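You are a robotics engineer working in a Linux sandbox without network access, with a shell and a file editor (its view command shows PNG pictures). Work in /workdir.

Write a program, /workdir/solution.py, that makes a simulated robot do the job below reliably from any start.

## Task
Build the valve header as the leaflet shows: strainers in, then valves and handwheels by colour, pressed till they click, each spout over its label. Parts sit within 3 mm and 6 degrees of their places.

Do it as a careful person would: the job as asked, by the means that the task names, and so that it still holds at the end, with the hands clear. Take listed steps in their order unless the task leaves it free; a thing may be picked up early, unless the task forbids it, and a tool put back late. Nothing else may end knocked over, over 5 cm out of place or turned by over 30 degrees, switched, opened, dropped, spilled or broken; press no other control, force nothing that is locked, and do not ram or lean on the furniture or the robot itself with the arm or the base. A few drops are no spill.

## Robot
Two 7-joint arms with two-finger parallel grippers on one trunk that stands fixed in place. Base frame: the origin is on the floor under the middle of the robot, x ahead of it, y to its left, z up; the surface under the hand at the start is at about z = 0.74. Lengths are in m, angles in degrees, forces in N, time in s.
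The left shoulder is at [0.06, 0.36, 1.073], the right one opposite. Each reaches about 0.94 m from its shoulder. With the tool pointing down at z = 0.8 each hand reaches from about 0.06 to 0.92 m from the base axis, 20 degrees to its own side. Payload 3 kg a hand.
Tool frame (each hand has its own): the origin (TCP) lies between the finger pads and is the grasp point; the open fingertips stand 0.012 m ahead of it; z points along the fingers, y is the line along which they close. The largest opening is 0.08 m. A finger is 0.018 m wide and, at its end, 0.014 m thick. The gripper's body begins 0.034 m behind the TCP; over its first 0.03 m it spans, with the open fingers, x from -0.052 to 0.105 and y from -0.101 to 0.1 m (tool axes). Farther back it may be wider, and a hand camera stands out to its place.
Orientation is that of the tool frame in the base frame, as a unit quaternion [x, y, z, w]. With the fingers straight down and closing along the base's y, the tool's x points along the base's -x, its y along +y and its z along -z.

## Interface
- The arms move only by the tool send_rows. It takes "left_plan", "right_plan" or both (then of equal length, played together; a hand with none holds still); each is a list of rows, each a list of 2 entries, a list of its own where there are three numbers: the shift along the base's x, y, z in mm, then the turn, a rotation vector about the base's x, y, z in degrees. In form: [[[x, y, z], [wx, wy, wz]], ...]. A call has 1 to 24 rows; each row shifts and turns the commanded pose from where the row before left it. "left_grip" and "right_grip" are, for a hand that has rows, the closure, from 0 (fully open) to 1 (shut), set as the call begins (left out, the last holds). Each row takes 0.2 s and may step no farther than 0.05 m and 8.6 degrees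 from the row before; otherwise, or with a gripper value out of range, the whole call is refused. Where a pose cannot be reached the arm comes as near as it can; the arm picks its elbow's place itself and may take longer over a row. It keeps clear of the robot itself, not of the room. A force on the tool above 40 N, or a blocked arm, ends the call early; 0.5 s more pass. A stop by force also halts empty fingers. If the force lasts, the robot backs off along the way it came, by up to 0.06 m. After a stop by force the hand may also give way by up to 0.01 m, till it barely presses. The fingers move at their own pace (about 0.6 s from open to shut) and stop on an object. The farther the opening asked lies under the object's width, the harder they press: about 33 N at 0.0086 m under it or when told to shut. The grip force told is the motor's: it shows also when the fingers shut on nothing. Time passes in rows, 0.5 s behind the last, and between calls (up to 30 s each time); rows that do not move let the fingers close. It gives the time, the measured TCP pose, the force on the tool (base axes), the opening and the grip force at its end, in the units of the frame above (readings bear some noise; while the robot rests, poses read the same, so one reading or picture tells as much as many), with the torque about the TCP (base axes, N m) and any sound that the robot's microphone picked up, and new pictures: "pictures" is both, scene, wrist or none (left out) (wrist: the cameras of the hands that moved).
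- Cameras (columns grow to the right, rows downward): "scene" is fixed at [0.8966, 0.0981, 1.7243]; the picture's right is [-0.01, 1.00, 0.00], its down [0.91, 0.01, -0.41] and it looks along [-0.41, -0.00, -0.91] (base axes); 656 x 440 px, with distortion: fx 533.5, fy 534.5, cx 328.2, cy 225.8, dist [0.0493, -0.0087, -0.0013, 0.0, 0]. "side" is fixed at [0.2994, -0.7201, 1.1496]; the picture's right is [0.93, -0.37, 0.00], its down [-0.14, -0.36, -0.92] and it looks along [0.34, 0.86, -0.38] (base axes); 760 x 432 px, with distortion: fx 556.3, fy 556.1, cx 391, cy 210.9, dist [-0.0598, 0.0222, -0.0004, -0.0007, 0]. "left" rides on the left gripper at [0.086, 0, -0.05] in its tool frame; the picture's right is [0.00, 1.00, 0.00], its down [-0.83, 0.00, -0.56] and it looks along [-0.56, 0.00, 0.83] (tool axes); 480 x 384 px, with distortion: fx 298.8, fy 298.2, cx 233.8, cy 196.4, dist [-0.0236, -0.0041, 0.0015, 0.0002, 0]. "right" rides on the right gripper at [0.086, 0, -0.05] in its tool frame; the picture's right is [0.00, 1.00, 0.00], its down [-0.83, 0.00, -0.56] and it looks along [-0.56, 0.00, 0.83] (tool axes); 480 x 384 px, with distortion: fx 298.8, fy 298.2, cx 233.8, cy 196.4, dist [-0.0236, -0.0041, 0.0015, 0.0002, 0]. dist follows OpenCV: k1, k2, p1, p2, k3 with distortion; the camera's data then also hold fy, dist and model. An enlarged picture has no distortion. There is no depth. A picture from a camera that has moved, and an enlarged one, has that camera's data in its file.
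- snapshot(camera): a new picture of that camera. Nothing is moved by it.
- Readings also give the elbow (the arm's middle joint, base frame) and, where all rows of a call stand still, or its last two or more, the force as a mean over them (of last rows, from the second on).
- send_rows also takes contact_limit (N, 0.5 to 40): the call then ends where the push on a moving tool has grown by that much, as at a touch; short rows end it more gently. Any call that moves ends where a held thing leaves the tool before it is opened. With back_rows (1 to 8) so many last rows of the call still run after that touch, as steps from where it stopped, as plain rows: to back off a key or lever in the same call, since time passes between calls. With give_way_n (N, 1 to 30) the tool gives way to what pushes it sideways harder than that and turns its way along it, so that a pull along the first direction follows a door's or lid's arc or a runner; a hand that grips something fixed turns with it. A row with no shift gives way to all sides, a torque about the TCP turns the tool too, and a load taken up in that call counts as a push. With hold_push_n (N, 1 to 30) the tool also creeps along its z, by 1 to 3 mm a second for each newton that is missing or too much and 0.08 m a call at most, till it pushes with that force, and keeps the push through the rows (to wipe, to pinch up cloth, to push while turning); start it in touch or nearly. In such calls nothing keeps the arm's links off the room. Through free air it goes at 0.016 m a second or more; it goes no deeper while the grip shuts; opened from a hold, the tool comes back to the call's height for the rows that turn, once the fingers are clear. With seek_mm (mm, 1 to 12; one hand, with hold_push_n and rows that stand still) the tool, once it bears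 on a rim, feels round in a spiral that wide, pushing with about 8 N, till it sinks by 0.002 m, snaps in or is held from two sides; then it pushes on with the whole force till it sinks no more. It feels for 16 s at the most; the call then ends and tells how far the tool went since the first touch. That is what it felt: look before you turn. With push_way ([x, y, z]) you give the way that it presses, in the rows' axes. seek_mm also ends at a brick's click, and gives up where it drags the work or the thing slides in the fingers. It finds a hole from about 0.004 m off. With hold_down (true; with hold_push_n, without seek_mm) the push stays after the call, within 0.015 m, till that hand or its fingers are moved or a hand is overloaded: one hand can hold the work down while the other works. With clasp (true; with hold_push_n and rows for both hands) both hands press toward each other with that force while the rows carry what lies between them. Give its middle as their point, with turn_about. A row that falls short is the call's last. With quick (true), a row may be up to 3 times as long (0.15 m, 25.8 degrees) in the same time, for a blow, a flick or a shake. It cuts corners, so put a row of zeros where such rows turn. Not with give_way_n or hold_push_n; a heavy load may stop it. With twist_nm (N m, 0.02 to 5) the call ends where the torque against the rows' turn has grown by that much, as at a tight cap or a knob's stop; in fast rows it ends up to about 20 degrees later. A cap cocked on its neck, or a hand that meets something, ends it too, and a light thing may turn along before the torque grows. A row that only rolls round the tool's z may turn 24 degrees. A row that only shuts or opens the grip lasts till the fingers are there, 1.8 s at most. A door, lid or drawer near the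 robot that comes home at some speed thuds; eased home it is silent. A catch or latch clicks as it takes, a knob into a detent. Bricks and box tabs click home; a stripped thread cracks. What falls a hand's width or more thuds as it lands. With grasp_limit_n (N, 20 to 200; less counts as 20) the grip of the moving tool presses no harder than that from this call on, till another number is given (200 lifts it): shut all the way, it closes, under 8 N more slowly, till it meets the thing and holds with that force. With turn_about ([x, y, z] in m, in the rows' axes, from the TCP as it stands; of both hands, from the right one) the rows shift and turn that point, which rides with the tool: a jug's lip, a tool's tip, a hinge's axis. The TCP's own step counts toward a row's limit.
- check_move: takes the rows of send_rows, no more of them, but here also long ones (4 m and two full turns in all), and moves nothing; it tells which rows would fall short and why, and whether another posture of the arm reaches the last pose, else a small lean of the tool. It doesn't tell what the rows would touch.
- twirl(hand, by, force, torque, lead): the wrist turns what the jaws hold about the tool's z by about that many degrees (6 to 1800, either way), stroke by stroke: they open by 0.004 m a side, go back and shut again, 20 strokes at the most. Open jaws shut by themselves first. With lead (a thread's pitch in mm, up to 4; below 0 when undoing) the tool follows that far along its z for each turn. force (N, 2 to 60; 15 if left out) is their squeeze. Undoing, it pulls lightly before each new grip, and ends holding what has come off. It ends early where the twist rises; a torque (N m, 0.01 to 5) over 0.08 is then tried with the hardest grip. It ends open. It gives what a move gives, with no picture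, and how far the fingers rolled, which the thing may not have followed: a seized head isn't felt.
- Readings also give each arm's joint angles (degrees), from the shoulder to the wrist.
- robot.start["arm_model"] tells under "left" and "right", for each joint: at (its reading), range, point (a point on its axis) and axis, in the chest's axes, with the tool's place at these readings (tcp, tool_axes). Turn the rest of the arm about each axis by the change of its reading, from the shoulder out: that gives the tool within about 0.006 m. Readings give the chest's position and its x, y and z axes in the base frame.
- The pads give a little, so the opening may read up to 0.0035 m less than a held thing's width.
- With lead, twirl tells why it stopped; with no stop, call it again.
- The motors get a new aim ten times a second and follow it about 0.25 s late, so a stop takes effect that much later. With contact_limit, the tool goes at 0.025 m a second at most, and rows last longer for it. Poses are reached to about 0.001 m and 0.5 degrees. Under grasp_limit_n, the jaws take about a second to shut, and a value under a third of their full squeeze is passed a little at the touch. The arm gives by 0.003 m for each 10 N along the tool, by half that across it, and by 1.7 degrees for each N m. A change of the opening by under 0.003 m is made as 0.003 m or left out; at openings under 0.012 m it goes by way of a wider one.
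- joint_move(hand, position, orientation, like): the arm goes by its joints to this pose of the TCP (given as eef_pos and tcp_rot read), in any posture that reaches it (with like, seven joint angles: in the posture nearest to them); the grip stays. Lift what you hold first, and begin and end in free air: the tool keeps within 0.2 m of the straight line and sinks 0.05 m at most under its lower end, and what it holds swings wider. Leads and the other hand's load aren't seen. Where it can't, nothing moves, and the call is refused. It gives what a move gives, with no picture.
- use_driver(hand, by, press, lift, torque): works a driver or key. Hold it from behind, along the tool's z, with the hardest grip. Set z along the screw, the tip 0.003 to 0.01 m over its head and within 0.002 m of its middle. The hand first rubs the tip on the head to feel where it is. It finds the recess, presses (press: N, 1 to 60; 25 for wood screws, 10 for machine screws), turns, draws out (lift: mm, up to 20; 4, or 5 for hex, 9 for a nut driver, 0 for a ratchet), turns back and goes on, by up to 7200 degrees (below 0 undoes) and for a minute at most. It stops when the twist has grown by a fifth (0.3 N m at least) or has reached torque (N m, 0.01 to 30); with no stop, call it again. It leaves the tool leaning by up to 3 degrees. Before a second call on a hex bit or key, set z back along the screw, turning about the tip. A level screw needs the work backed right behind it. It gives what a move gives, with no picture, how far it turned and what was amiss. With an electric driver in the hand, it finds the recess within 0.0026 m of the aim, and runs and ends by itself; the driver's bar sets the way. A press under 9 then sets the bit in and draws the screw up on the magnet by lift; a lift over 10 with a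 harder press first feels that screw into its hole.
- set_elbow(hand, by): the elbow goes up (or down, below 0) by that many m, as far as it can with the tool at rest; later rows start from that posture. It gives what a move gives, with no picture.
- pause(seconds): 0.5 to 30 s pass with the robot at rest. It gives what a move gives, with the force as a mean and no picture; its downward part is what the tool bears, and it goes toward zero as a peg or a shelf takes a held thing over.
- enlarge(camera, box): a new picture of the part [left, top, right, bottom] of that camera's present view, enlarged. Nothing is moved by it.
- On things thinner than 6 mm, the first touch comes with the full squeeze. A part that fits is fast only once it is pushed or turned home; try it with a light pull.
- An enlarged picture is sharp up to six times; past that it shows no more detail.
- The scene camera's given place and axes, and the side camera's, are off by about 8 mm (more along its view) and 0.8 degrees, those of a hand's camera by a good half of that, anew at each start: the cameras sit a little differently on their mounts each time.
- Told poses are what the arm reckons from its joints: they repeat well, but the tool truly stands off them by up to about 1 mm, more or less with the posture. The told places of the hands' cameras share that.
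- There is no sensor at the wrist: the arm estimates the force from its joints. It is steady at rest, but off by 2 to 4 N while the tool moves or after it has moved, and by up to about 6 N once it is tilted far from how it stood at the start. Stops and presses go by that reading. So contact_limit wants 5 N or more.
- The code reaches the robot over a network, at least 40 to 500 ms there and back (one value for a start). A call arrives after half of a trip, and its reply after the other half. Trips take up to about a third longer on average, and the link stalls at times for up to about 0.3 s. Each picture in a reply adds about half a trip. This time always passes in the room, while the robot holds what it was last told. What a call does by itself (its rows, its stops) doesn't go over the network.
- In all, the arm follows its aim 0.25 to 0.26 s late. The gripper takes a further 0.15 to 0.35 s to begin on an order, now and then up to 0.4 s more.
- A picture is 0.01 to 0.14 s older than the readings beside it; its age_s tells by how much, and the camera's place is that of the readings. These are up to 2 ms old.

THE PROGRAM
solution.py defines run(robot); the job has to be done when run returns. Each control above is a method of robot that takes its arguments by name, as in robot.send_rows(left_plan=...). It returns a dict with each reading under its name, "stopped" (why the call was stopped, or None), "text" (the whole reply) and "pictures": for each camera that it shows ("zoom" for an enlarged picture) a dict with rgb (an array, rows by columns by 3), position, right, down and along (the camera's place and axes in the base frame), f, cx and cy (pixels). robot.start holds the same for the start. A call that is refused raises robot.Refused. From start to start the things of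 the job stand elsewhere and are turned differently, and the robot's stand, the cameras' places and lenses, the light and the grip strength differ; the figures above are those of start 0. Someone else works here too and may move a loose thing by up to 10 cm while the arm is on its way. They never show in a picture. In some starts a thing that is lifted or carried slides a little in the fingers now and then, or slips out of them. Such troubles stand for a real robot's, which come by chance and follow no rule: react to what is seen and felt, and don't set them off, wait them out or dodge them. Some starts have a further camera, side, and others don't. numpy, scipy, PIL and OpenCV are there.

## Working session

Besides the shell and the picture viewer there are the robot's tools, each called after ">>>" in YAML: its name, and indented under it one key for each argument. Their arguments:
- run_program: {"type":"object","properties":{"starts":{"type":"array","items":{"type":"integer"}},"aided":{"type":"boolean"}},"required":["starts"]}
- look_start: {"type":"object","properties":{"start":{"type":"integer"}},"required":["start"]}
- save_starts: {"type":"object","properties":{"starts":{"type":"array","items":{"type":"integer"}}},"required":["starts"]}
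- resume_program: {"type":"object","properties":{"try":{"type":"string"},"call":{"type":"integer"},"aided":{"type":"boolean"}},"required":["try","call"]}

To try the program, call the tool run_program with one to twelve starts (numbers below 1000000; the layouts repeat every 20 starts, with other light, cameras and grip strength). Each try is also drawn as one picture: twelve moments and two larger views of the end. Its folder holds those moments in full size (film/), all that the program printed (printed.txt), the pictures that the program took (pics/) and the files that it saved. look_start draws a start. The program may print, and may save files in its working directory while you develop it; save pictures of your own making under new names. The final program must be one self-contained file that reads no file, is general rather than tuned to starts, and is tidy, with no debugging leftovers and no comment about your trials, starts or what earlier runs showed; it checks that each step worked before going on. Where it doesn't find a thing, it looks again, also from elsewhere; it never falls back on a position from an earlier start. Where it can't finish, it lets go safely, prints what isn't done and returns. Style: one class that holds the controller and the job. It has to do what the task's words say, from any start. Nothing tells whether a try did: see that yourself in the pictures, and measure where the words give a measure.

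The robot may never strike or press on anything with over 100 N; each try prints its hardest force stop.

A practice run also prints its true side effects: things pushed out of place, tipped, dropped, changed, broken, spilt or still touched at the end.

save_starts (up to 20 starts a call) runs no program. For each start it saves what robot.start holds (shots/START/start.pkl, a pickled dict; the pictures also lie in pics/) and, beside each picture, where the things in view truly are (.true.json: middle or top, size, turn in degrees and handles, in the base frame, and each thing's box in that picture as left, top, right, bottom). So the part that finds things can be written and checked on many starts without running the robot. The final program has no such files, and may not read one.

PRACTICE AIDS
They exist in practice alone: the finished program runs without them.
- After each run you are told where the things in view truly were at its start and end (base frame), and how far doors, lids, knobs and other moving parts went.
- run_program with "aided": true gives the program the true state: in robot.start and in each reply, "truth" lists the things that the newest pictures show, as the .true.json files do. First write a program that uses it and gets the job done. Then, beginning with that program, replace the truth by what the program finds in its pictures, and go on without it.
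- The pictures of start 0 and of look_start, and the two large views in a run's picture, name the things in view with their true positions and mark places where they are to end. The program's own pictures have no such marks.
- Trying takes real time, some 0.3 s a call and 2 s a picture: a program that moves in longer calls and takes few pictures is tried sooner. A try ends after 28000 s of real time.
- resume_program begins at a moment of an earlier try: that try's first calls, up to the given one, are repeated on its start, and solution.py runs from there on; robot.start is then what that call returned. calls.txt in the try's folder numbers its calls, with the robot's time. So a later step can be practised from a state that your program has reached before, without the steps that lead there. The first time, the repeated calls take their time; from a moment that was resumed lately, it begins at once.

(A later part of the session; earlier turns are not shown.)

```bash
cd /workdir && cat tv.py base.py pk.py mont.py layouts.txt; cat solution.py | tail -80
```

```text
import sys,pickle,json,time,glob
sys.path.insert(0,'src')
from a_vision import *
from mont import mont
np.set_printoptions(suppress=True,linewidth=160,precision=2)
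def toolpose(st,h):
    T=frame(np.array(st[h+'_eef_pos'])*1000); T[:3,:3]=Rotation.from_quat(st[h+'_tcp_rot']).as_matrix(); return T
def overlay(view,items,k=1):
    im=cv2.resize(np.ascontiguousarray(view.image[:,:,::-1]).astype(np.uint8),None,fx=k,fy=k,interpolation=cv2.INTER_CUBIC)
    for outline,pose,*txt in items:
        out,px,_=drawn(view,outline,pose[None]); px=px[0][out[0,:,6]>0]
        for u in px: cv2.circle(im,tuple((((u+.5)*k-.5)*16).astype(int).tolist()),9,(255,0,255),-1,cv2.LINE_AA,4)
        if txt and len(px): cv2.putText(im,txt[0],tuple((px.max(0)*k).astype(int).tolist()),0,0.4,(255,255,0),1)
    return im
def true_foot(t):
    c=np.array(t['centre'])*1000; c[2]=t['foot_top_z'][0]*1000
    if 'valve' in t['name']: c+=frame(turn=(0,0,t['yaw']+90))[:3,0]*7.8
    if 'header' in t['name']: c+=frame(turn=(0,0,t['yaw']+90))[:3,0]*20
    return c
KEY={'strainer':'mesh strainer','valve':'push-fit valve','wheel':' handwheel'}
if __name__=='__main__':
  for i in eval(sys.argv[1]):
    s=pickle.load(open(f'shots/{i}/start.pkl','rb'))
    T=[t for f in glob.glob(f'shots/{i}/pics/*.true.json') for t in json.load(open(f))['things']]
    for h in('left','right'):
        p=s['pictures'][h]; v=make_view(p,told_pose(p)); v.tool=toolpose(s,h); v.opening=80
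        t0=time.time()
        G=[refine([v],header_outline(range(4)),g,(10,10,6,1,1,3),(6,6,4,3,2,2)) for g in header_guesses(v,740,None)]
        line=f'{i} {h[0]} n={v.noise:.1f} hd{len(G)}'
        if G:
            sc=match(v,header_outline(range(4)),np.array(G),0.6); H=G[sc.argmax()]; ht=[t for t in T if t['name']=='copper header'][0]
            line+=f' {sc.max():.2f} e={np.linalg.norm((H[:3,3]-true_foot(ht))[:2]):.0f} '+''.join((c or '-')[0] for c in label_colours(v,H))
        for kind in (['valve'] if h=='left' else ['strainer','wheel']):
            F=standing_candidates(v,kind,740,10); line+=f' | {kind}'
            for f in sorted(F,key=lambda f:-f.score)[:6]:
                d=[(np.linalg.norm((true_foot(t)-f.pose[:3,3])[:2]),t['name']) for t in T if KEY[kind] in t['name']]
                e,nm=min(d)
                line+=f" {f.score*100:.0f}{'*' if e<12 else ''}"+('' if kind=='strainer' else (f.colour or '-')[0]+('!' if e<12 and f.colour!=nm.split()[0] else ''))+(f'@{yaw_of(f.pose):.0f}' if e<12 and kind=='valve' and abs(yaw_of(f.pose))>8 else '')
        print(line,f'{time.time()-t0:.1f}s')
import numpy as np, cv2, pickle, os, time
from scipy.spatial.transform import Rotation as Rot
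DOWN=np.diag([-1.,1.,-1.])
def Rz(d): return Rot.from_euler('z',d,degrees=True).as_matrix()
def Ry(d): return Rot.from_euler('y',d,degrees=True).as_matrix()
def Rx(d): return Rot.from_euler('x',d,degrees=True).as_matrix()
def proj(p, X):
    d=np.asarray(X)-p['position']
    x,y,z=d@p['right'],d@p['down'],d@p['along']
    return np.array([p['cx']+p['f']*x/z,p['cy']+p['f']*y/z])
class B:
    def __init__(s,robot):
        s.r=robot; s.st=dict(robot.start); s.n=0; s.log=[]
        s.truth=robot.start.get('truth')
    def upd(s,r):
        s.st.update({k:v for k,v in r.items() if k not in('pictures',)})
        if r.get('truth'): s.truth=r['truth']
        return r
    def pos(s,h): return np.array(s.st[h+'_eef_pos'])
    def R(s,h): return Rot.from_quat(s.st[h+'_tcp_rot']).as_matrix()
    def show(s,h,r,tag=''):
        extra=[l[:110] for l in r['text'].split('\n') if not l.startswith(('left','right','chest','time'))]
        e=Rot.from_matrix(s.R(h)@DOWN.T).as_rotvec(degrees=True)
        f=lambda v,d=1:' '.join(f'{x:.{d}f}' for x in v)
        print(f"{tag.split(' aim')[0]} {r.get('time')} p={f(s.pos(h)*1000)} rv={f(e)} F={f(s.st[h+'_contact_force'])} w={s.st[h+'_grip_width']*1000:.1f} ff={s.st[h+'_finger_force']:.0f}",*extra,{k:v for k,v in r.items() if not k.startswith(('left','right','chest','time','text','pictures','truth','stopped'))} or '')
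    def go(s,h,p=None,R=None,step=40,tag='go',**kw):
        p=s.pos(h) if p is None else np.array(p,float)
        R=s.R(h) if R is None else R
        d=(p-s.pos(h))*1000; w=Rot.from_matrix(R@s.R(h).T).as_rotvec(degrees=True)
        n=int(max(1,np.ceil(np.linalg.norm(d)/step),np.ceil(np.linalg.norm(w)/8)))
        n=min(n,24)
        if 'grip' in kw: kw[h+'_grip']=kw.pop('grip')
        r=s.upd(s.r.send_rows(**{h+'_plan':[[(d/n).tolist(),(w/n).tolist()]]*n},**kw))
        s.show(h,r,tag+f' aim={p.round(4)}')
        return r
    def rows(s,h,rows,tag='rows',**kw):
        if 'grip' in kw: kw[h+'_grip']=kw.pop('grip')
        r=s.upd(s.r.send_rows(**{h+'_plan':[[list(map(float,x)),[0,0,0]] for x in rows]},**kw)); s.show(h,r,tag); return r
    def grip(s,h,w,**kw): return s.rows(h,[[0,0,0]],tag=f'grip{w}',grip=float(np.clip(1-w/0.08,0,1)),**kw)
    def save(s,name,cam,p,r):
        pickle.dump(dict(pic=p,cam=cam,st={k:v for k,v in s.st.items() if k not in('pictures','arm_model','truth')},truth=r.get('truth')),open(f'{s.n:03d}_{name}.pkl','wb')); s.n+=1
    def snap(s,cam,name=''):
        r=s.upd(s.r.snapshot(camera=cam)); p=r['pictures'][cam]; s.save(name or cam,cam,p,r); return p
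    def zoom(s,cam,box,name=''):
        r=s.upd(s.r.enlarge(camera=cam,box=[int(b) for b in box])); p=r['pictures']['zoom']; s.save(name or 'z'+cam,cam,p,r); return p
    def zoomat(s,cam,p,X,k,name=''):
        u=proj(p,X); H,W=p['rgb'].shape[:2]; w,hh=W/k/2,H/k/2
        u=np.clip(u,[w,hh],[W-w,H-hh])
        return s.zoom(cam,[u[0]-w,u[1]-hh,u[0]+w,u[1]+hh],name)
    def things(s,name): return [t for t in s.truth if name in t['name']]
import pickle,glob,sys,cv2,numpy as np
from mont import mont
def load(d,n):
    f=glob.glob(f'{d}/{n:03d}_*.pkl')[0]
    return pickle.load(open(f,'rb'))
def show(d,ns,out='tmp/a.jpg',cols=4,w=None):
    ims=[]
    for n in ns:
        im=np.ascontiguousarray(load(d,n)['pic']['rgb'][:,:,::-1]); cv2.putText(im,str(n),(4,16),0,0.6,(255,0,255),2); ims.append(im)
    mont(ims,out,cols,w)
if __name__=='__main__':
    show(sys.argv[1],eval(sys.argv[2]),sys.argv[3],int(sys.argv[4]),int(sys.argv[5]) if len(sys.argv)>5 else None)
import sys,cv2,numpy as np
def mont(files,out,cols=3,w=None,label=True):
    ims=[cv2.imread(f) if isinstance(f,str) else f for f in files]
    if w: ims=[cv2.resize(i,(w,int(i.shape[0]*w/i.shape[1])),interpolation=cv2.INTER_AREA if w<i.shape[1] else cv2.INTER_CUBIC) for i in ims]
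    H=max(i.shape[0] for i in ims);W=max(i.shape[1] for i in ims)
    rows=(len(ims)+cols-1)//cols
    M=np.zeros((rows*H,cols*W,3),np.uint8)
    for k,i in enumerate(ims):
        i=i.copy()
        if label and isinstance(files[k],str): cv2.putText(i,files[k].split('/')[-1][:-4],(4,14),0,0.5,(255,0,255),1)
        M[k//cols*H:k//cols*H+i.shape[0],k%cols*W:k%cols*W+i.shape[1]]=i
    cv2.imwrite(out,M)
if __name__=='__main__':
    mont(sys.argv[4:],sys.argv[1],int(sys.argv[2]),int(sys.argv[3]) or None)
--- 0 [0.5504, 0.2334, 1.013] [0.5423, -0.2527, 1.0474] [-0.0001, -0.0002, 1.073] [1.0, -0.0004, 0.0] {'scene': ((440, 656), 533.5), 'right': ((384, 480), 298.8), 'left': ((384, 480), 298.8), 'side': ((432, 760), 556.3)} [0.8966 0.0981 1.7243]
    blue handwheel [0.557, -0.27, 0.753] [0.039, 0.039, 0.017] -90.0 0 [0.745, 0.762]
    blue push-fit valve [0.572, 0.435, 0.781] [0.037, 0.052, 0.072] -90.0 0 [0.745, 0.816]
    copper header [0.608, 0.078, 0.778] [0.34, 0.12, 0.076] -93.0 0 [0.74, 0.816]
    green handwheel [0.557, -0.18, 0.753] [0.039, 0.039, 0.017] -90.0 0 [0.745, 0.762]
    green push-fit valve [0.572, 0.335, 0.781] [0.037, 0.052, 0.072] -90.0 0 [0.745, 0.816]
    handwheel tray [0.615, -0.225, 0.747] [0.2, 0.19, 0.014] -90.0 0 [0.74, 0.754]
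    header leaflet [0.839, 0.095, 0.873] [0.42, 0.193, 0.265] -91.0 0 [0.74, 1.005]
    mesh strainer [0.681, -0.294, 0.764] [0.017, 0.017, 0.038] -90.0 0 [0.745, 0.783]
    mesh strainer [0.681, -0.248, 0.764] [0.017, 0.017, 0.038] -90.0 0 [0.745, 0.783]
    mesh strainer [0.681, -0.202, 0.764] [0.017, 0.017, 0.038] -90.0 0 [0.745, 0.783]
    mesh strainer [0.681, -0.156, 0.764] [0.017, 0.017, 0.038] -90.0 0 [0.745, 0.783]
    red handwheel [0.623, -0.18, 0.753] [0.039, 0.039, 0.017] -90.0 0 [0.745, 0.762]
    red push-fit valve [0.662, 0.335, 0.781] [0.037, 0.052, 0.072] -90.0 0 [0.745, 0.816]
    valve tray [0.615, 0.385, 0.747] [0.2, 0.19, 0.014] -90.0 0 [0.74, 0.754]
    yellow handwheel [0.623, -0.27, 0.753] [0.039, 0.039, 0.017] -90.0 0 [0.745, 0.762]
    yellow push-fit valve [0.662, 0.435, 0.781] [0.037, 0.052, 0.072] -90.0 0 [0.745, 0.816]
--- 1 [0.5593, 0.1924, 1.0413] [0.5908, -0.2256, 1.0528] [0.0, 0.0001, 1.073] [1.0, -0.0004, 0.0] {'scene': ((440, 656), 363.2), 'right': ((384, 480), 298.8), 'left': ((384, 480), 298.8), 'side': ((432, 760), 556.3)} [0.5216 0.2232 1.7821]
    blue handwheel [0.557, -0.27, 0.753] [0.039, 0.039, 0.017] -90.0 0 [0.745, 0.762]
    blue push-fit valve [0.572, 0.435, 0.781] [0.037, 0.052, 0.072] -90.0 0 [0.745, 0.816]
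    copper header [0.617, 0.092, 0.778] [0.34, 0.12, 0.076] -93.0 0 [0.74, 0.816]
    green handwheel [0.557, -0.18, 0.753] [0.039, 0.039, 0.017] -90.0 0 [0.745, 0.762]
    green push-fit valve [0.572, 0.335, 0.781] [0.037, 0.052, 0.072] -90.0 0 [0.745, 0.816]
    handwheel tray [0.615, -0.225, 0.747] [0.2, 0.19, 0.014] -90.0 0 [0.74, 0.754]
    header leaflet [0.83, 0.048, 0.873] [0.42, 0.193, 0.265] -92.0 0 [0.74, 1.005]
    mesh strainer [0.681, -0.294, 0.764] [0.017, 0.017, 0.038] -90.0 0 [0.745, 0.783]
    mesh strainer [0.681, -0.248, 0.764] [0.017, 0.017, 0.038] -90.0 0 [0.745, 0.783]
    mesh strainer [0.681, -0.202, 0.764] [0.017, 0.017, 0.038] -90.0 0 [0.745, 0.783]
    mesh strainer [0.681, -0.156, 0.764] [0.017, 0.017, 0.038] -90.0 0 [0.745, 0.783]
    red handwheel [0.623, -0.18, 0.753] [0.039, 0.039, 0.017] -90.0 0 [0.745, 0.762]
    red push-fit valve [0.662, 0.335, 0.781] [0.037, 0.052, 0.072] -90.0 0 [0.745, 0.816]
    valve tray [0.615, 0.385, 0.747] [0.2, 0.19, 0.014] -90.0 0 [0.74, 0.754]
    yellow handwheel [0.623, -0.27, 0.753] [0.039, 0.039, 0.017] -90.0 0 [0.745, 0.762]
    yellow push-fit valve [0.662, 0.435, 0.781] [0.037, 0.052, 0.072] -90.0 0 [0.745, 0.816]
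--- 2 [0.5859, 0.3755, 1.0133] [0.5268, -0.21, 1.0198] [-0.0001, 0.0001, 1.073] [1.0, -0.0004, 0.0] {'scene': ((440, 656), 546.9), 'right': ((384, 480), 298.8), 'left': ((384, 480), 298.8), 'side': ((432, 760), 556.3)} [ 0.7902 -0.0088  1.7517]
    blue handwheel [0.557, -0.22, 0.753] [0.039, 0.039, 0.017] -90.0 0 [0.745, 0.762]
    blue push-fit valve [0.572, 0.485, 0.781] [0.037, 0.052, 0.072] -90.0 0 [0.745, 0.816]
    copper header [0.617, 0.133, 0.778] [0.34, 0.12, 0.076] -85.0 0 [0.74, 0.816]
    green handwheel [0.557, -0.13, 0.753] [0.039, 0.039, 0.017] -90.0 0 [0.745, 0.762]
    green push-fit valve [0.572, 0.385, 0.781] [0.037, 0.052, 0.072] -90.0 0 [0.745, 0.816]
    handwheel tray [0.615, -0.175, 0.747] [0.2, 0.19, 0.014] -90.0 0 [0.74, 0.754]
    header leaflet [0.836, 0.12, 0.873] [0.42, 0.193, 0.265] -92.0 0 [0.74, 1.005]
    mesh strainer [0.681, -0.244, 0.764] [0.017, 0.017, 0.038] -90.0 0 [0.745, 0.783]
    mesh strainer [0.681, -0.198, 0.764] [0.017, 0.017, 0.038] -90.0 0 [0.745, 0.783]
    mesh strainer [0.681, -0.152, 0.764] [0.017, 0.017, 0.038] -90.0 0 [0.745, 0.783]
    mesh strainer [0.681, -0.106, 0.764] [0.017, 0.017, 0.038] -90.0 0 [0.745, 0.783]
    red handwheel [0.623, -0.13, 0.753] [0.039, 0.039, 0.017] -90.0 0 [0.745, 0.762]
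    red push-fit valve [0.662, 0.385, 0.781] [0.037, 0.052, 0.072] -90.0 0 [0.745, 0.816]
    valve tray [0.615, 0.435, 0.747] [0.2, 0.19, 0.014] -90.0 0 [0.74, 0.754]
    yellow handwheel [0.623, -0.22, 0.753] [0.039, 0.039, 0.017] -90.0 0 [0.745, 0.762]
    yellow push-fit valve [0.662, 0.485, 0.781] [0.037, 0.052, 0.072] -90.0 0 [0.745, 0.816]
--- 3 [0.6119, 0.2961, 1.043] [0.488, -0.2113, 1.0898] [0.0001, -0.0001, 1.073] [1.0, 0.0, 0.0] {'scene': ((440, 656), 592.9), 'right': ((384, 480), 298.8), 'left': ((384, 480), 298.8), 'side': ((432, 760), 556.3)} [0.8124 0.297  2.0968]
    blue handwheel [0.557, -0.27, 0.753] [0.039, 0.039, 0.017] -90.0 0 [0.745, 0.762]
    blue push-fit valve [0.572, 0.435, 0.781] [0.037, 0.052, 0.072] -90.0 0 [0.745, 0.816]
    copper header [0.612, 0.08, 0.778] [0.34, 0.12, 0.076] -75.0 0 [0.74, 0.816]
    green handwheel [0.557, -0.18, 0.753] [0.039, 0.039, 0.017] -90.0 0 [0.745, 0.762]
    green push-fit valve [0.572, 0.335, 0.781] [0.037, 0.052, 0.072] -90.0 0 [0.745, 0.816]
    handwheel tray [0.615, -0.225, 0.747] [0.2, 0.19, 0.014] -90.0 0 [0.74, 0.754]
    header leaflet [0.83, 0.089, 0.873] [0.42, 0.193, 0.265] -91.0 0 [0.74, 1.005]
    mesh strainer [0.681, -0.294, 0.764] [0.017, 0.017, 0.038] -90.0 0 [0.745, 0.783]
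    mesh strainer [0.681, -0.248, 0.764] [0.017, 0.017, 0.038] -90.0 0 [0.745, 0.783]
    mesh strainer [0.681, -0.202, 0.764] [0.017, 0.017, 0.038] -90.0 0 [0.745, 0.783]
    mesh strainer [0.681, -0.156, 0.764] [0.017, 0.017, 0.038] -90.0 0 [0.745, 0.783]
    red handwheel [0.623, -0.18, 0.753] [0.039, 0.039, 0.017] -90.0 0 [0.745, 0.762]
    red push-fit valve [0.662, 0.335, 0.781] [0.037, 0.052, 0.072] -90.0 0 [0.745, 0.816]
    valve tray [0.615, 0.385, 0.747] [0.2, 0.19, 0.014] -90.0 0 [0.74, 0.754]
    yellow handwheel [0.623, -0.27, 0.753] [0.039, 0.039, 0.017] -90.0 0 [0.745, 0.762]
    yellow push-fit valve [0.662, 0.435, 0.781] [0.037, 0.052, 0.072] -90.0 0 [0.745, 0.816]
--- 4 [0.5312, 0.139, 1.0573] [0.4276, -0.3057, 1.0568] [0.0, 0.0, 1.0729] [1.0, -0.0004, 0.0] {'scene': ((440, 656), 545.2), 'right': ((384, 480), 298.8), 'left': ((384, 480), 298.8), 'side': ((432, 760), 556.3)} [ 0.7922 -0.0104  1.7875]
    blue handwheel [0.657, -0.37, 0.753] [0.039, 0.039, 0.017] -90.0 0 [0.745, 0.762]
    blue push-fit valve [0.672, 0.335, 0.781] [0.037, 0.052, 0.072] -90.0 0 [0.745, 0.816]
    copper header [0.709, -0.011, 0.778] [0.34, 0.12, 0.076] -94.0 0 [0.74, 0.816]
    green handwheel [0.657, -0.28, 0.753] [0.039, 0.039, 0.017] -90.0 0 [0.745, 0.762]
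    green push-fit valve [0.672, 0.235, 0.781] [0.037, 0.052, 0.072] -90.0 0 [0.745, 0.816]
    handwheel tray [0.715, -0.325, 0.747] [0.2, 0.19, 0.014] -90.0 0 [0.74, 0.754]
    mesh strainer [0.781, -0.394, 0.764] [0.017, 0.017, 0.038] -90.0 0 [0.745, 0.783]
    mesh strainer [0.781, -0.348, 0.764] [0.017, 0.017, 0.038] -90.0 0 [0.745, 0.783]
    mesh strainer [0.781, -0.302, 0.764] [0.017, 0.017, 0.038] -90.0 0 [0.745, 0.783]
    mesh strainer [0.781, -0.256, 0.764] [0.017, 0.017, 0.038] -90.0 0 [0.745, 0.783]
    red handwheel [0.723, -0.28, 0.753] [0.039, 0.039, 0.017] -90.0 0 [0.745, 0.762]
    red push-fit valve [0.762, 0.235, 0.781] [0.037, 0.052, 0.072] -90.0 0 [0.745, 0.816]
    valve tray [0.715, 0.285, 0.747] [0.2, 0.19, 0.014] -90.0 0 [0.74, 0.754]
    yellow handwheel [0.723, -0.37, 0.753] [0.039, 0.039, 0.017] -90.0 0 [0.745, 0.762]
    yellow push-fit valve [0.762, 0.335, 0.781] [0.037, 0.052, 0.072] -90.0 0 [0.745, 0.816]
< truncated lines 200-339 >
...lve [0.672, 0.235, 0.781] [0.037, 0.052, 0.072] -90.0 0 [0.745, 0.816]
    handwheel tray [0.715, -0.325, 0.747] [0.2, 0.19, 0.014] -90.0 0 [0.74, 0.754]
    header leaflet [0.942, -0.02, 0.873] [0.42, 0.193, 0.265] -90.0 0 [0.74, 1.005]
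    mesh strainer [0.781, -0.394, 0.764] [0.017, 0.017, 0.038] -90.0 0 [0.745, 0.783]
    mesh strainer [0.781, -0.348, 0.764] [0.017, 0.017, 0.038] -90.0 0 [0.745, 0.783]
    mesh strainer [0.781, -0.302, 0.764] [0.017, 0.017, 0.038] -90.0 0 [0.745, 0.783]
    mesh strainer [0.781, -0.256, 0.764] [0.017, 0.017, 0.038] -90.0 0 [0.745, 0.783]
    red handwheel [0.723, -0.28, 0.753] [0.039, 0.039, 0.017] -90.0 0 [0.745, 0.762]
    red push-fit valve [0.762, 0.235, 0.781] [0.037, 0.052, 0.072] -90.0 0 [0.745, 0.816]
    valve tray [0.715, 0.285, 0.747] [0.2, 0.19, 0.014] -90.0 0 [0.74, 0.754]
    yellow handwheel [0.723, -0.37, 0.753] [0.039, 0.039, 0.017] -90.0 0 [0.745, 0.762]
    yellow push-fit valve [0.762, 0.335, 0.781] [0.037, 0.052, 0.072] -90.0 0 [0.745, 0.816]
--- 14 [0.5639, 0.2414, 1.089] [0.5137, -0.1639, 1.0867] [0.0002, -0.0002, 1.073] [1.0, 0.0, 0.0] {'scene': ((440, 656), 545.5), 'right': ((384, 480), 298.8), 'left': ((384, 480), 298.8), 'side': ((432, 760), 522.0)} [0.8848 0.1826 1.722 ]
    blue handwheel [0.553, -0.263, 0.753] [0.039, 0.039, 0.017] -95.0 0 [0.745, 0.762]
    blue push-fit valve [0.572, 0.435, 0.781] [0.037, 0.052, 0.072] -90.0 0 [0.745, 0.816]
    copper header [0.617, 0.08, 0.778] [0.34, 0.12, 0.076] -102.0 0 [0.74, 0.816]
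    green handwheel [0.561, -0.174, 0.753] [0.039, 0.039, 0.017] -95.0 0 [0.745, 0.762]
    green push-fit valve [0.572, 0.335, 0.781] [0.037, 0.052, 0.072] -90.0 0 [0.745, 0.816]
    handwheel tray [0.615, -0.223, 0.747] [0.2, 0.19, 0.014] -95.0 0 [0.74, 0.754]
    header leaflet [0.832, 0.089, 0.873] [0.42, 0.193, 0.265] -90.0 0 [0.74, 1.005]
    mesh strainer [0.675, -0.297, 0.764] [0.017, 0.017, 0.038] -95.0 0 [0.745, 0.783]
    mesh strainer [0.679, -0.252, 0.764] [0.017, 0.017, 0.038] -95.0 0 [0.745, 0.783]
    mesh strainer [0.682, -0.206, 0.764] [0.017, 0.017, 0.038] -95.0 0 [0.745, 0.783]
    mesh strainer [0.686, -0.16, 0.764] [0.017, 0.017, 0.038] -95.0 0 [0.745, 0.783]
    red handwheel [0.626, -0.179, 0.753] [0.039, 0.039, 0.017] -95.0 0 [0.745, 0.762]
    red push-fit valve [0.662, 0.335, 0.781] [0.037, 0.052, 0.072] -90.0 0 [0.745, 0.816]
    valve tray [0.615, 0.385, 0.747] [0.2, 0.19, 0.014] -90.0 0 [0.74, 0.754]
    yellow handwheel [0.619, -0.269, 0.753] [0.039, 0.039, 0.017] -95.0 0 [0.745, 0.762]
    yellow push-fit valve [0.662, 0.435, 0.781] [0.037, 0.052, 0.072] -90.0 0 [0.745, 0.816]
--- 15 [0.5095, 0.2666, 1.0534] [0.6192, -0.1625, 0.9959] [0.0001, 0.0, 1.0729] [1.0, -0.0004, 0.0] {'scene': ((440, 656), 562.0), 'right': ((384, 480), 298.8), 'left': ((384, 480), 298.8), 'side': ((432, 760), 466.3)} [0.4226 0.178  1.7626]
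    blue handwheel [0.657, -0.17, 0.753] [0.039, 0.039, 0.017] -90.0 0 [0.745, 0.762]
    blue push-fit valve [0.672, 0.535, 0.781] [0.037, 0.052, 0.072] -90.0 0 [0.745, 0.816]
    copper header [0.707, 0.172, 0.778] [0.34, 0.12, 0.076] -101.0 0 [0.74, 0.816]
    green handwheel [0.657, -0.08, 0.753] [0.039, 0.039, 0.017] -90.0 0 [0.745, 0.762]
    green push-fit valve [0.672, 0.435, 0.781] [0.037, 0.052, 0.072] -90.0 0 [0.745, 0.816]
    handwheel tray [0.715, -0.125, 0.747] [0.2, 0.19, 0.014] -90.0 0 [0.74, 0.754]
    mesh strainer [0.781, -0.194, 0.764] [0.017, 0.017, 0.038] -90.0 0 [0.745, 0.783]
    mesh strainer [0.781, -0.148, 0.764] [0.017, 0.017, 0.038] -90.0 0 [0.745, 0.783]
    mesh strainer [0.781, -0.102, 0.764] [0.017, 0.017, 0.038] -90.0 0 [0.745, 0.783]
    mesh strainer [0.781, -0.056, 0.764] [0.017, 0.017, 0.038] -90.0 0 [0.745, 0.783]
    red handwheel [0.723, -0.08, 0.753] [0.039, 0.039, 0.017] -90.0 0 [0.745, 0.762]
    red push-fit valve [0.762, 0.435, 0.781] [0.037, 0.052, 0.072] -90.0 0 [0.745, 0.816]
    valve tray [0.715, 0.485, 0.747] [0.2, 0.19, 0.014] -90.0 0 [0.74, 0.754]
    yellow handwheel [0.723, -0.17, 0.753] [0.039, 0.039, 0.017] -90.0 0 [0.745, 0.762]
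    yellow push-fit valve [0.762, 0.535, 0.781] [0.037, 0.052, 0.072] -90.0 0 [0.745, 0.816]
--- 16 [0.5267, 0.2424, 1.053] [0.5389, -0.2365, 1.048] [0.0001, 0.0001, 1.0728] [1.0, 0.0, 0.0] {'scene': ((440, 656), 310.3), 'right': ((384, 480), 298.8), 'left': ((384, 480), 298.8), 'side': ((432, 760), 553.5)} [6.7290e-01 5.0000e-04 1.7893e+00]
    blue handwheel [0.607, -0.27, 0.753] [0.039, 0.039, 0.017] -90.0 0 [0.745, 0.762]
    blue push-fit valve [0.622, 0.435, 0.781] [0.037, 0.052, 0.072] -90.0 0 [0.745, 0.816]
    copper header [0.67, 0.076, 0.778] [0.34, 0.12, 0.076] -93.0 0 [0.74, 0.816]
    green handwheel [0.607, -0.18, 0.753] [0.039, 0.039, 0.017] -90.0 0 [0.745, 0.762]
    green push-fit valve [0.622, 0.335, 0.781] [0.037, 0.052, 0.072] -90.0 0 [0.745, 0.816]
    handwheel tray [0.665, -0.225, 0.747] [0.2, 0.19, 0.014] -90.0 0 [0.74, 0.754]
    header leaflet [0.887, 0.088, 0.873] [0.42, 0.193, 0.265] -90.0 0 [0.74, 1.005]
    mesh strainer [0.731, -0.294, 0.764] [0.017, 0.017, 0.038] -90.0 0 [0.745, 0.783]
    mesh strainer [0.731, -0.248, 0.764] [0.017, 0.017, 0.038] -90.0 0 [0.745, 0.783]
    mesh strainer [0.731, -0.202, 0.764] [0.017, 0.017, 0.038] -90.0 0 [0.745, 0.783]
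    mesh strainer [0.731, -0.156, 0.764] [0.017, 0.017, 0.038] -90.0 0 [0.745, 0.783]
    red handwheel [0.673, -0.18, 0.753] [0.039, 0.039, 0.017] -90.0 0 [0.745, 0.762]
    red push-fit valve [0.712, 0.335, 0.781] [0.037, 0.052, 0.072] -90.0 0 [0.745, 0.816]
    valve tray [0.665, 0.385, 0.747] [0.2, 0.19, 0.014] -90.0 0 [0.74, 0.754]
    yellow handwheel [0.673, -0.27, 0.753] [0.039, 0.039, 0.017] -90.0 0 [0.745, 0.762]
    yellow push-fit valve [0.712, 0.435, 0.781] [0.037, 0.052, 0.072] -90.0 0 [0.745, 0.816]
--- 17 [0.6124, 0.2117, 1.095] [0.5981, -0.3022, 1.0482] [-0.0002, -0.0001, 1.0729] [1.0, -0.0004, 0.0] {'scene': ((440, 656), 429.4), 'right': ((384, 480), 298.8), 'left': ((384, 480), 298.8), 'side': ((432, 760), 556.3)} [0.8332 0.2642 1.7254]
    blue handwheel [0.657, -0.37, 0.753] [0.039, 0.039, 0.017] -90.0 0 [0.745, 0.762]
    blue push-fit valve [0.672, 0.335, 0.781] [0.037, 0.052, 0.072] -90.0 0 [0.745, 0.816]
    copper header [0.721, -0.029, 0.778] [0.34, 0.12, 0.076] -95.0 0 [0.74, 0.816]
    green handwheel [0.657, -0.28, 0.753] [0.039, 0.039, 0.017] -90.0 0 [0.745, 0.762]
    green push-fit valve [0.672, 0.235, 0.781] [0.037, 0.052, 0.072] -90.0 0 [0.745, 0.816]
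    handwheel tray [0.715, -0.325, 0.747] [0.2, 0.19, 0.014] -90.0 0 [0.74, 0.754]
    mesh strainer [0.781, -0.394, 0.764] [0.017, 0.017, 0.038] -90.0 0 [0.745, 0.783]
    mesh strainer [0.781, -0.348, 0.764] [0.017, 0.017, 0.038] -90.0 0 [0.745, 0.783]
    mesh strainer [0.781, -0.302, 0.764] [0.017, 0.017, 0.038] -90.0 0 [0.745, 0.783]
    mesh strainer [0.781, -0.256, 0.764] [0.017, 0.017, 0.038] -90.0 0 [0.745, 0.783]
    red handwheel [0.723, -0.28, 0.753] [0.039, 0.039, 0.017] -90.0 0 [0.745, 0.762]
    red push-fit valve [0.762, 0.235, 0.781] [0.037, 0.052, 0.072] -90.0 0 [0.745, 0.816]
    valve tray [0.715, 0.285, 0.747] [0.2, 0.19, 0.014] -90.0 0 [0.74, 0.754]
    yellow handwheel [0.723, -0.37, 0.753] [0.039, 0.039, 0.017] -90.0 0 [0.745, 0.762]
    yellow push-fit valve [0.762, 0.335, 0.781] [0.037, 0.052, 0.072] -90.0 0 [0.745, 0.816]
--- 18 [0.5264, 0.1351, 1.0351] [0.4617, -0.3021, 0.9989] [-0.0, 0.0, 1.073] [1.0, -0.0004, 0.0] {'scene': ((440, 656), 475.4), 'right': ((384, 480), 298.8), 'left': ((384, 480), 298.8), 'side': ((432, 760), 409.2)} [0.3452 0.208  1.7193]
    blue handwheel [0.603, -0.363, 0.753] [0.039, 0.039, 0.017] -92.0 0 [0.745, 0.762]
    blue push-fit valve [0.622, 0.335, 0.781] [0.037, 0.052, 0.072] -90.0 0 [0.745, 0.816]
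    copper header [0.668, -0.02, 0.778] [0.34, 0.12, 0.076] -81.0 0 [0.74, 0.816]
    green handwheel [0.606, -0.273, 0.753] [0.039, 0.039, 0.017] -92.0 0 [0.745, 0.762]
    green push-fit valve [0.622, 0.235, 0.781] [0.037, 0.052, 0.072] -90.0 0 [0.745, 0.816]
    handwheel tray [0.662, -0.32, 0.747] [0.2, 0.19, 0.014] -92.0 0 [0.74, 0.754]
    header leaflet [0.886, -0.015, 0.873] [0.42, 0.193, 0.265] -91.0 0 [0.74, 1.005]
    mesh strainer [0.726, -0.391, 0.764] [0.017, 0.017, 0.038] -92.0 0 [0.745, 0.783]
    mesh strainer [0.727, -0.345, 0.764] [0.017, 0.017, 0.038] -92.0 0 [0.745, 0.783]
    mesh strainer [0.729, -0.299, 0.764] [0.017, 0.017, 0.038] -92.0 0 [0.745, 0.783]
    mesh strainer [0.73, -0.253, 0.764] [0.017, 0.017, 0.038] -92.0 0 [0.745, 0.783]
    red handwheel [0.672, -0.275, 0.753] [0.039, 0.039, 0.017] -92.0 0 [0.745, 0.762]
    red push-fit valve [0.712, 0.235, 0.781] [0.037, 0.052, 0.072] -90.0 0 [0.745, 0.816]
    valve tray [0.665, 0.285, 0.747] [0.2, 0.19, 0.014] -90.0 0 [0.74, 0.754]
    yellow handwheel [0.669, -0.365, 0.753] [0.039, 0.039, 0.017] -92.0 0 [0.745, 0.762]
    yellow push-fit valve [0.712, 0.335, 0.781] [0.037, 0.052, 0.072] -90.0 0 [0.745, 0.816]
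--- 19 [0.5424, 0.2377, 1.0629] [0.5948, -0.3671, 1.0776] [0.0, -0.0001, 1.0732] [1.0, -0.0004, 0.0] {'scene': ((440, 656), 356.7), 'right': ((384, 480), 298.8), 'left': ((384, 480), 298.8), 'side': ((432, 760), 556.3)} [ 0.6627 -0.0087  1.7933]
    blue handwheel [0.593, -0.311, 0.753] [0.039, 0.039, 0.017] -98.0 0 [0.745, 0.762]
    blue push-fit valve [0.622, 0.385, 0.781] [0.037, 0.052, 0.072] -90.0 0 [0.745, 0.816]
    copper header [0.675, 0.035, 0.778] [0.34, 0.12, 0.076] -83.0 0 [0.74, 0.816]
    green handwheel [0.606, -0.222, 0.753] [0.039, 0.039, 0.017] -98.0 0 [0.745, 0.762]
    green push-fit valve [0.622, 0.285, 0.781] [0.037, 0.052, 0.072] -90.0 0 [0.745, 0.816]
    handwheel tray [0.657, -0.275, 0.747] [0.2, 0.19, 0.014] -98.0 0 [0.74, 0.754]
    mesh strainer [0.712, -0.353, 0.764] [0.017, 0.017, 0.038] -98.0 0 [0.745, 0.783]
    mesh strainer [0.719, -0.307, 0.764] [0.017, 0.017, 0.038] -98.0 0 [0.745, 0.783]
    mesh strainer [0.725, -0.262, 0.764] [0.017, 0.017, 0.038] -98.0 0 [0.745, 0.783]
    mesh strainer [0.732, -0.216, 0.764] [0.017, 0.017, 0.038] -98.0 0 [0.745, 0.783]
    red handwheel [0.671, -0.231, 0.753] [0.039, 0.039, 0.017] -98.0 0 [0.745, 0.762]
    red push-fit valve [0.712, 0.285, 0.781] [0.037, 0.052, 0.072] -90.0 0 [0.745, 0.816]
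    valve tray [0.665, 0.335, 0.747] [0.2, 0.19, 0.014] -90.0 0 [0.74, 0.754]
    yellow handwheel [0.658, -0.32, 0.753] [0.039, 0.039, 0.017] -98.0 0 [0.745, 0.762]
    yellow push-fit valve [0.712, 0.385, 0.781] [0.037, 0.052, 0.072] -90.0 0 [0.745, 0.816]
    return np.array([p['cx']+p['f']*x/z,p['cy']+p['f']*y/z])
class B:
    def __init__(s,robot):
        s.r=robot; s.st=dict(robot.start); s.n=0; s.log=[]
        s.truth=robot.start.get('truth')
    def upd(s,r):
        s.st.update({k:v for k,v in r.items() if k not in('pictures',)})
        if r.get('truth'): s.truth=r['truth']
        return r
    def pos(s,h): return np.array(s.st[h+'_eef_pos'])
    def R(s,h): return Rot.from_quat(s.st[h+'_tcp_rot']).as_matrix()
    def show(s,h,r,tag=''):
        extra=[l[:110] for l in r['text'].split('\n') if not l.startswith(('left','right','chest','time'))]
        e=Rot.from_matrix(s.R(h)@DOWN.T).as_rotvec(degrees=True)
        f=lambda v,d=1:' '.join(f'{x:.{d}f}' for x in v)
        print(f"{tag.split(' aim')[0]} {r.get('time')} p={f(s.pos(h)*1000)} rv={f(e)} F={f(s.st[h+'_contact_force'])} w={s.st[h+'_grip_width']*1000:.1f} ff={s.st[h+'_finger_force']:.0f}",*extra,{k:v for k,v in r.items() if not k.startswith(('left','right','chest','time','text','pictures','truth','stopped'))} or '')
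    def go(s,h,p=None,R=None,step=40,tag='go',**kw):
        p=s.pos(h) if p is None else np.array(p,float)
        R=s.R(h) if R is None else R
        d=(p-s.pos(h))*1000; w=Rot.from_matrix(R@s.R(h).T).as_rotvec(degrees=True)
        n=int(max(1,np.ceil(np.linalg.norm(d)/step),np.ceil(np.linalg.norm(w)/8)))
        n=min(n,24)
        if 'grip' in kw: kw[h+'_grip']=kw.pop('grip')
        r=s.upd(s.r.send_rows(**{h+'_plan':[[(d/n).tolist(),(w/n).tolist()]]*n},**kw))
        s.show(h,r,tag+f' aim={p.round(4)}')
        return r
    def rows(s,h,rows,tag='rows',**kw):
        if 'grip' in kw: kw[h+'_grip']=kw.pop('grip')
        r=s.upd(s.r.send_rows(**{h+'_plan':[[list(map(float,x)),[0,0,0]] for x in rows]},**kw)); s.show(h,r,tag); return r
    def grip(s,h,w,**kw): return s.rows(h,[[0,0,0]],tag=f'grip{w}',grip=float(np.clip(1-w/0.08,0,1)),**kw)
    def save(s,name,cam,p,r):
        pickle.dump(dict(pic=p,cam=cam,st={k:v for k,v in s.st.items() if k not in('pictures','arm_model','truth')},truth=r.get('truth')),open(f'{s.n:03d}_{name}.pkl','wb')); s.n+=1
    def snap(s,cam,name=''):
        r=s.upd(s.r.snapshot(camera=cam)); p=r['pictures'][cam]; s.save(name or cam,cam,p,r); return p
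    def zoom(s,cam,box,name=''):
        r=s.upd(s.r.enlarge(camera=cam,box=[int(b) for b in box])); p=r['pictures']['zoom']; s.save(name or 'z'+cam,cam,p,r); return p
    def zoomat(s,cam,p,X,k,name=''):
        u=proj(p,X); H,W=p['rgb'].shape[:2]; w,hh=W/k/2,H/k/2
        u=np.clip(u,[w,hh],[W-w,H-hh])
        return s.zoom(cam,[u[0]-w,u[1]-hh,u[0]+w,u[1]+hh],name)
    def things(s,name): return [t for t in s.truth if name in t['name']]
def fine(b,h,p,R):
    b.go(h,p,R)
    for _ in range(2):
        if np.linalg.norm(b.pos(h)-p)>0.0006: b.go(h,p,R,tag='  fine')
Z=lambda z: np.array([0,0,z])
def pick(b,h,name,off,z,k):
    for _ in range(4):
        b.snap('side'); t=b.things(name)[0]; print(t)
        s=np.array(t['centre'])*[1,1,0]+off
        b.go(h,s+Z(0.88),DOWN,grip=0.2)
        fine(b,h,s+Z(z),DOWN)
        b.grip(h,0,grasp_limit_n=200)
        r=b.go(h,s+Z(0.90),DOWN,step=8)
        if not r['stopped']: break
    p=b.snap(h); b.zoomat(h,p,b.pos(h)-Z(0.012),k)
def run(robot):
    b=B(robot); sd=b.snap('side')
    yaw=-2.79; R=Rz(yaw)@DOWN
    port=lambda i: np.array([0.60615,0.07792,0])+Rz(yaw)@[0.02303,(i-1.5)*0.08,0]
    P=port(0)
    h='left'; b.grip(h,0.06); b.go(h,b.pos(h)+Z(0.05))
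    pick(b,h,'green push',[0.0075,0,0],0.79,2)
    fine(b,h,P+Z(0.885),R); p=b.snap(h); b.zoomat(h,p,b.pos(h)-Z(0.03),2); b.zoomat('side',sd,P+Z(0.84),5)
    b.rows(h,[[0,0,-3]]*6,contact_limit=8)
    for k in range(16):
        r=b.rows(h,[[0,0,-1.5]]*2,contact_limit=30)
        if r['stopped'] or b.st['left_contact_force'][2]>28: break
    b.zoomat('side',sd,P+Z(0.84),5); print(b.things('green push')); b.snap(h)
    b.grip(h,0.06)
    b.go(h,P+Z(0.92),R); b.snap(h); b.go(h,[0.55,0.4,0.95],DOWN)
    h='right'
    pick(b,h,'green hand',[0,0,0],0.7595,2)
    fine(b,h,P+Z(0.888),R); p=b.snap(h); b.zoomat(h,p,b.pos(h)-Z(0.015),2); b.zoomat('side',sd,P+Z(0.86),5)
    for k in range(16):
        r=b.rows(h,[[0,0,-1.5]]*2,contact_limit=30)
        if r['stopped'] or b.st['right_contact_force'][2]>28: break
    b.zoomat('side',sd,P+Z(0.86),5); print(b.things('green hand'))
    b.grip(h,0.06)
    b.go(h,P+Z(0.92),R); b.snap(h); b.zoomat('side',sd,P+Z(0.84),5)
```

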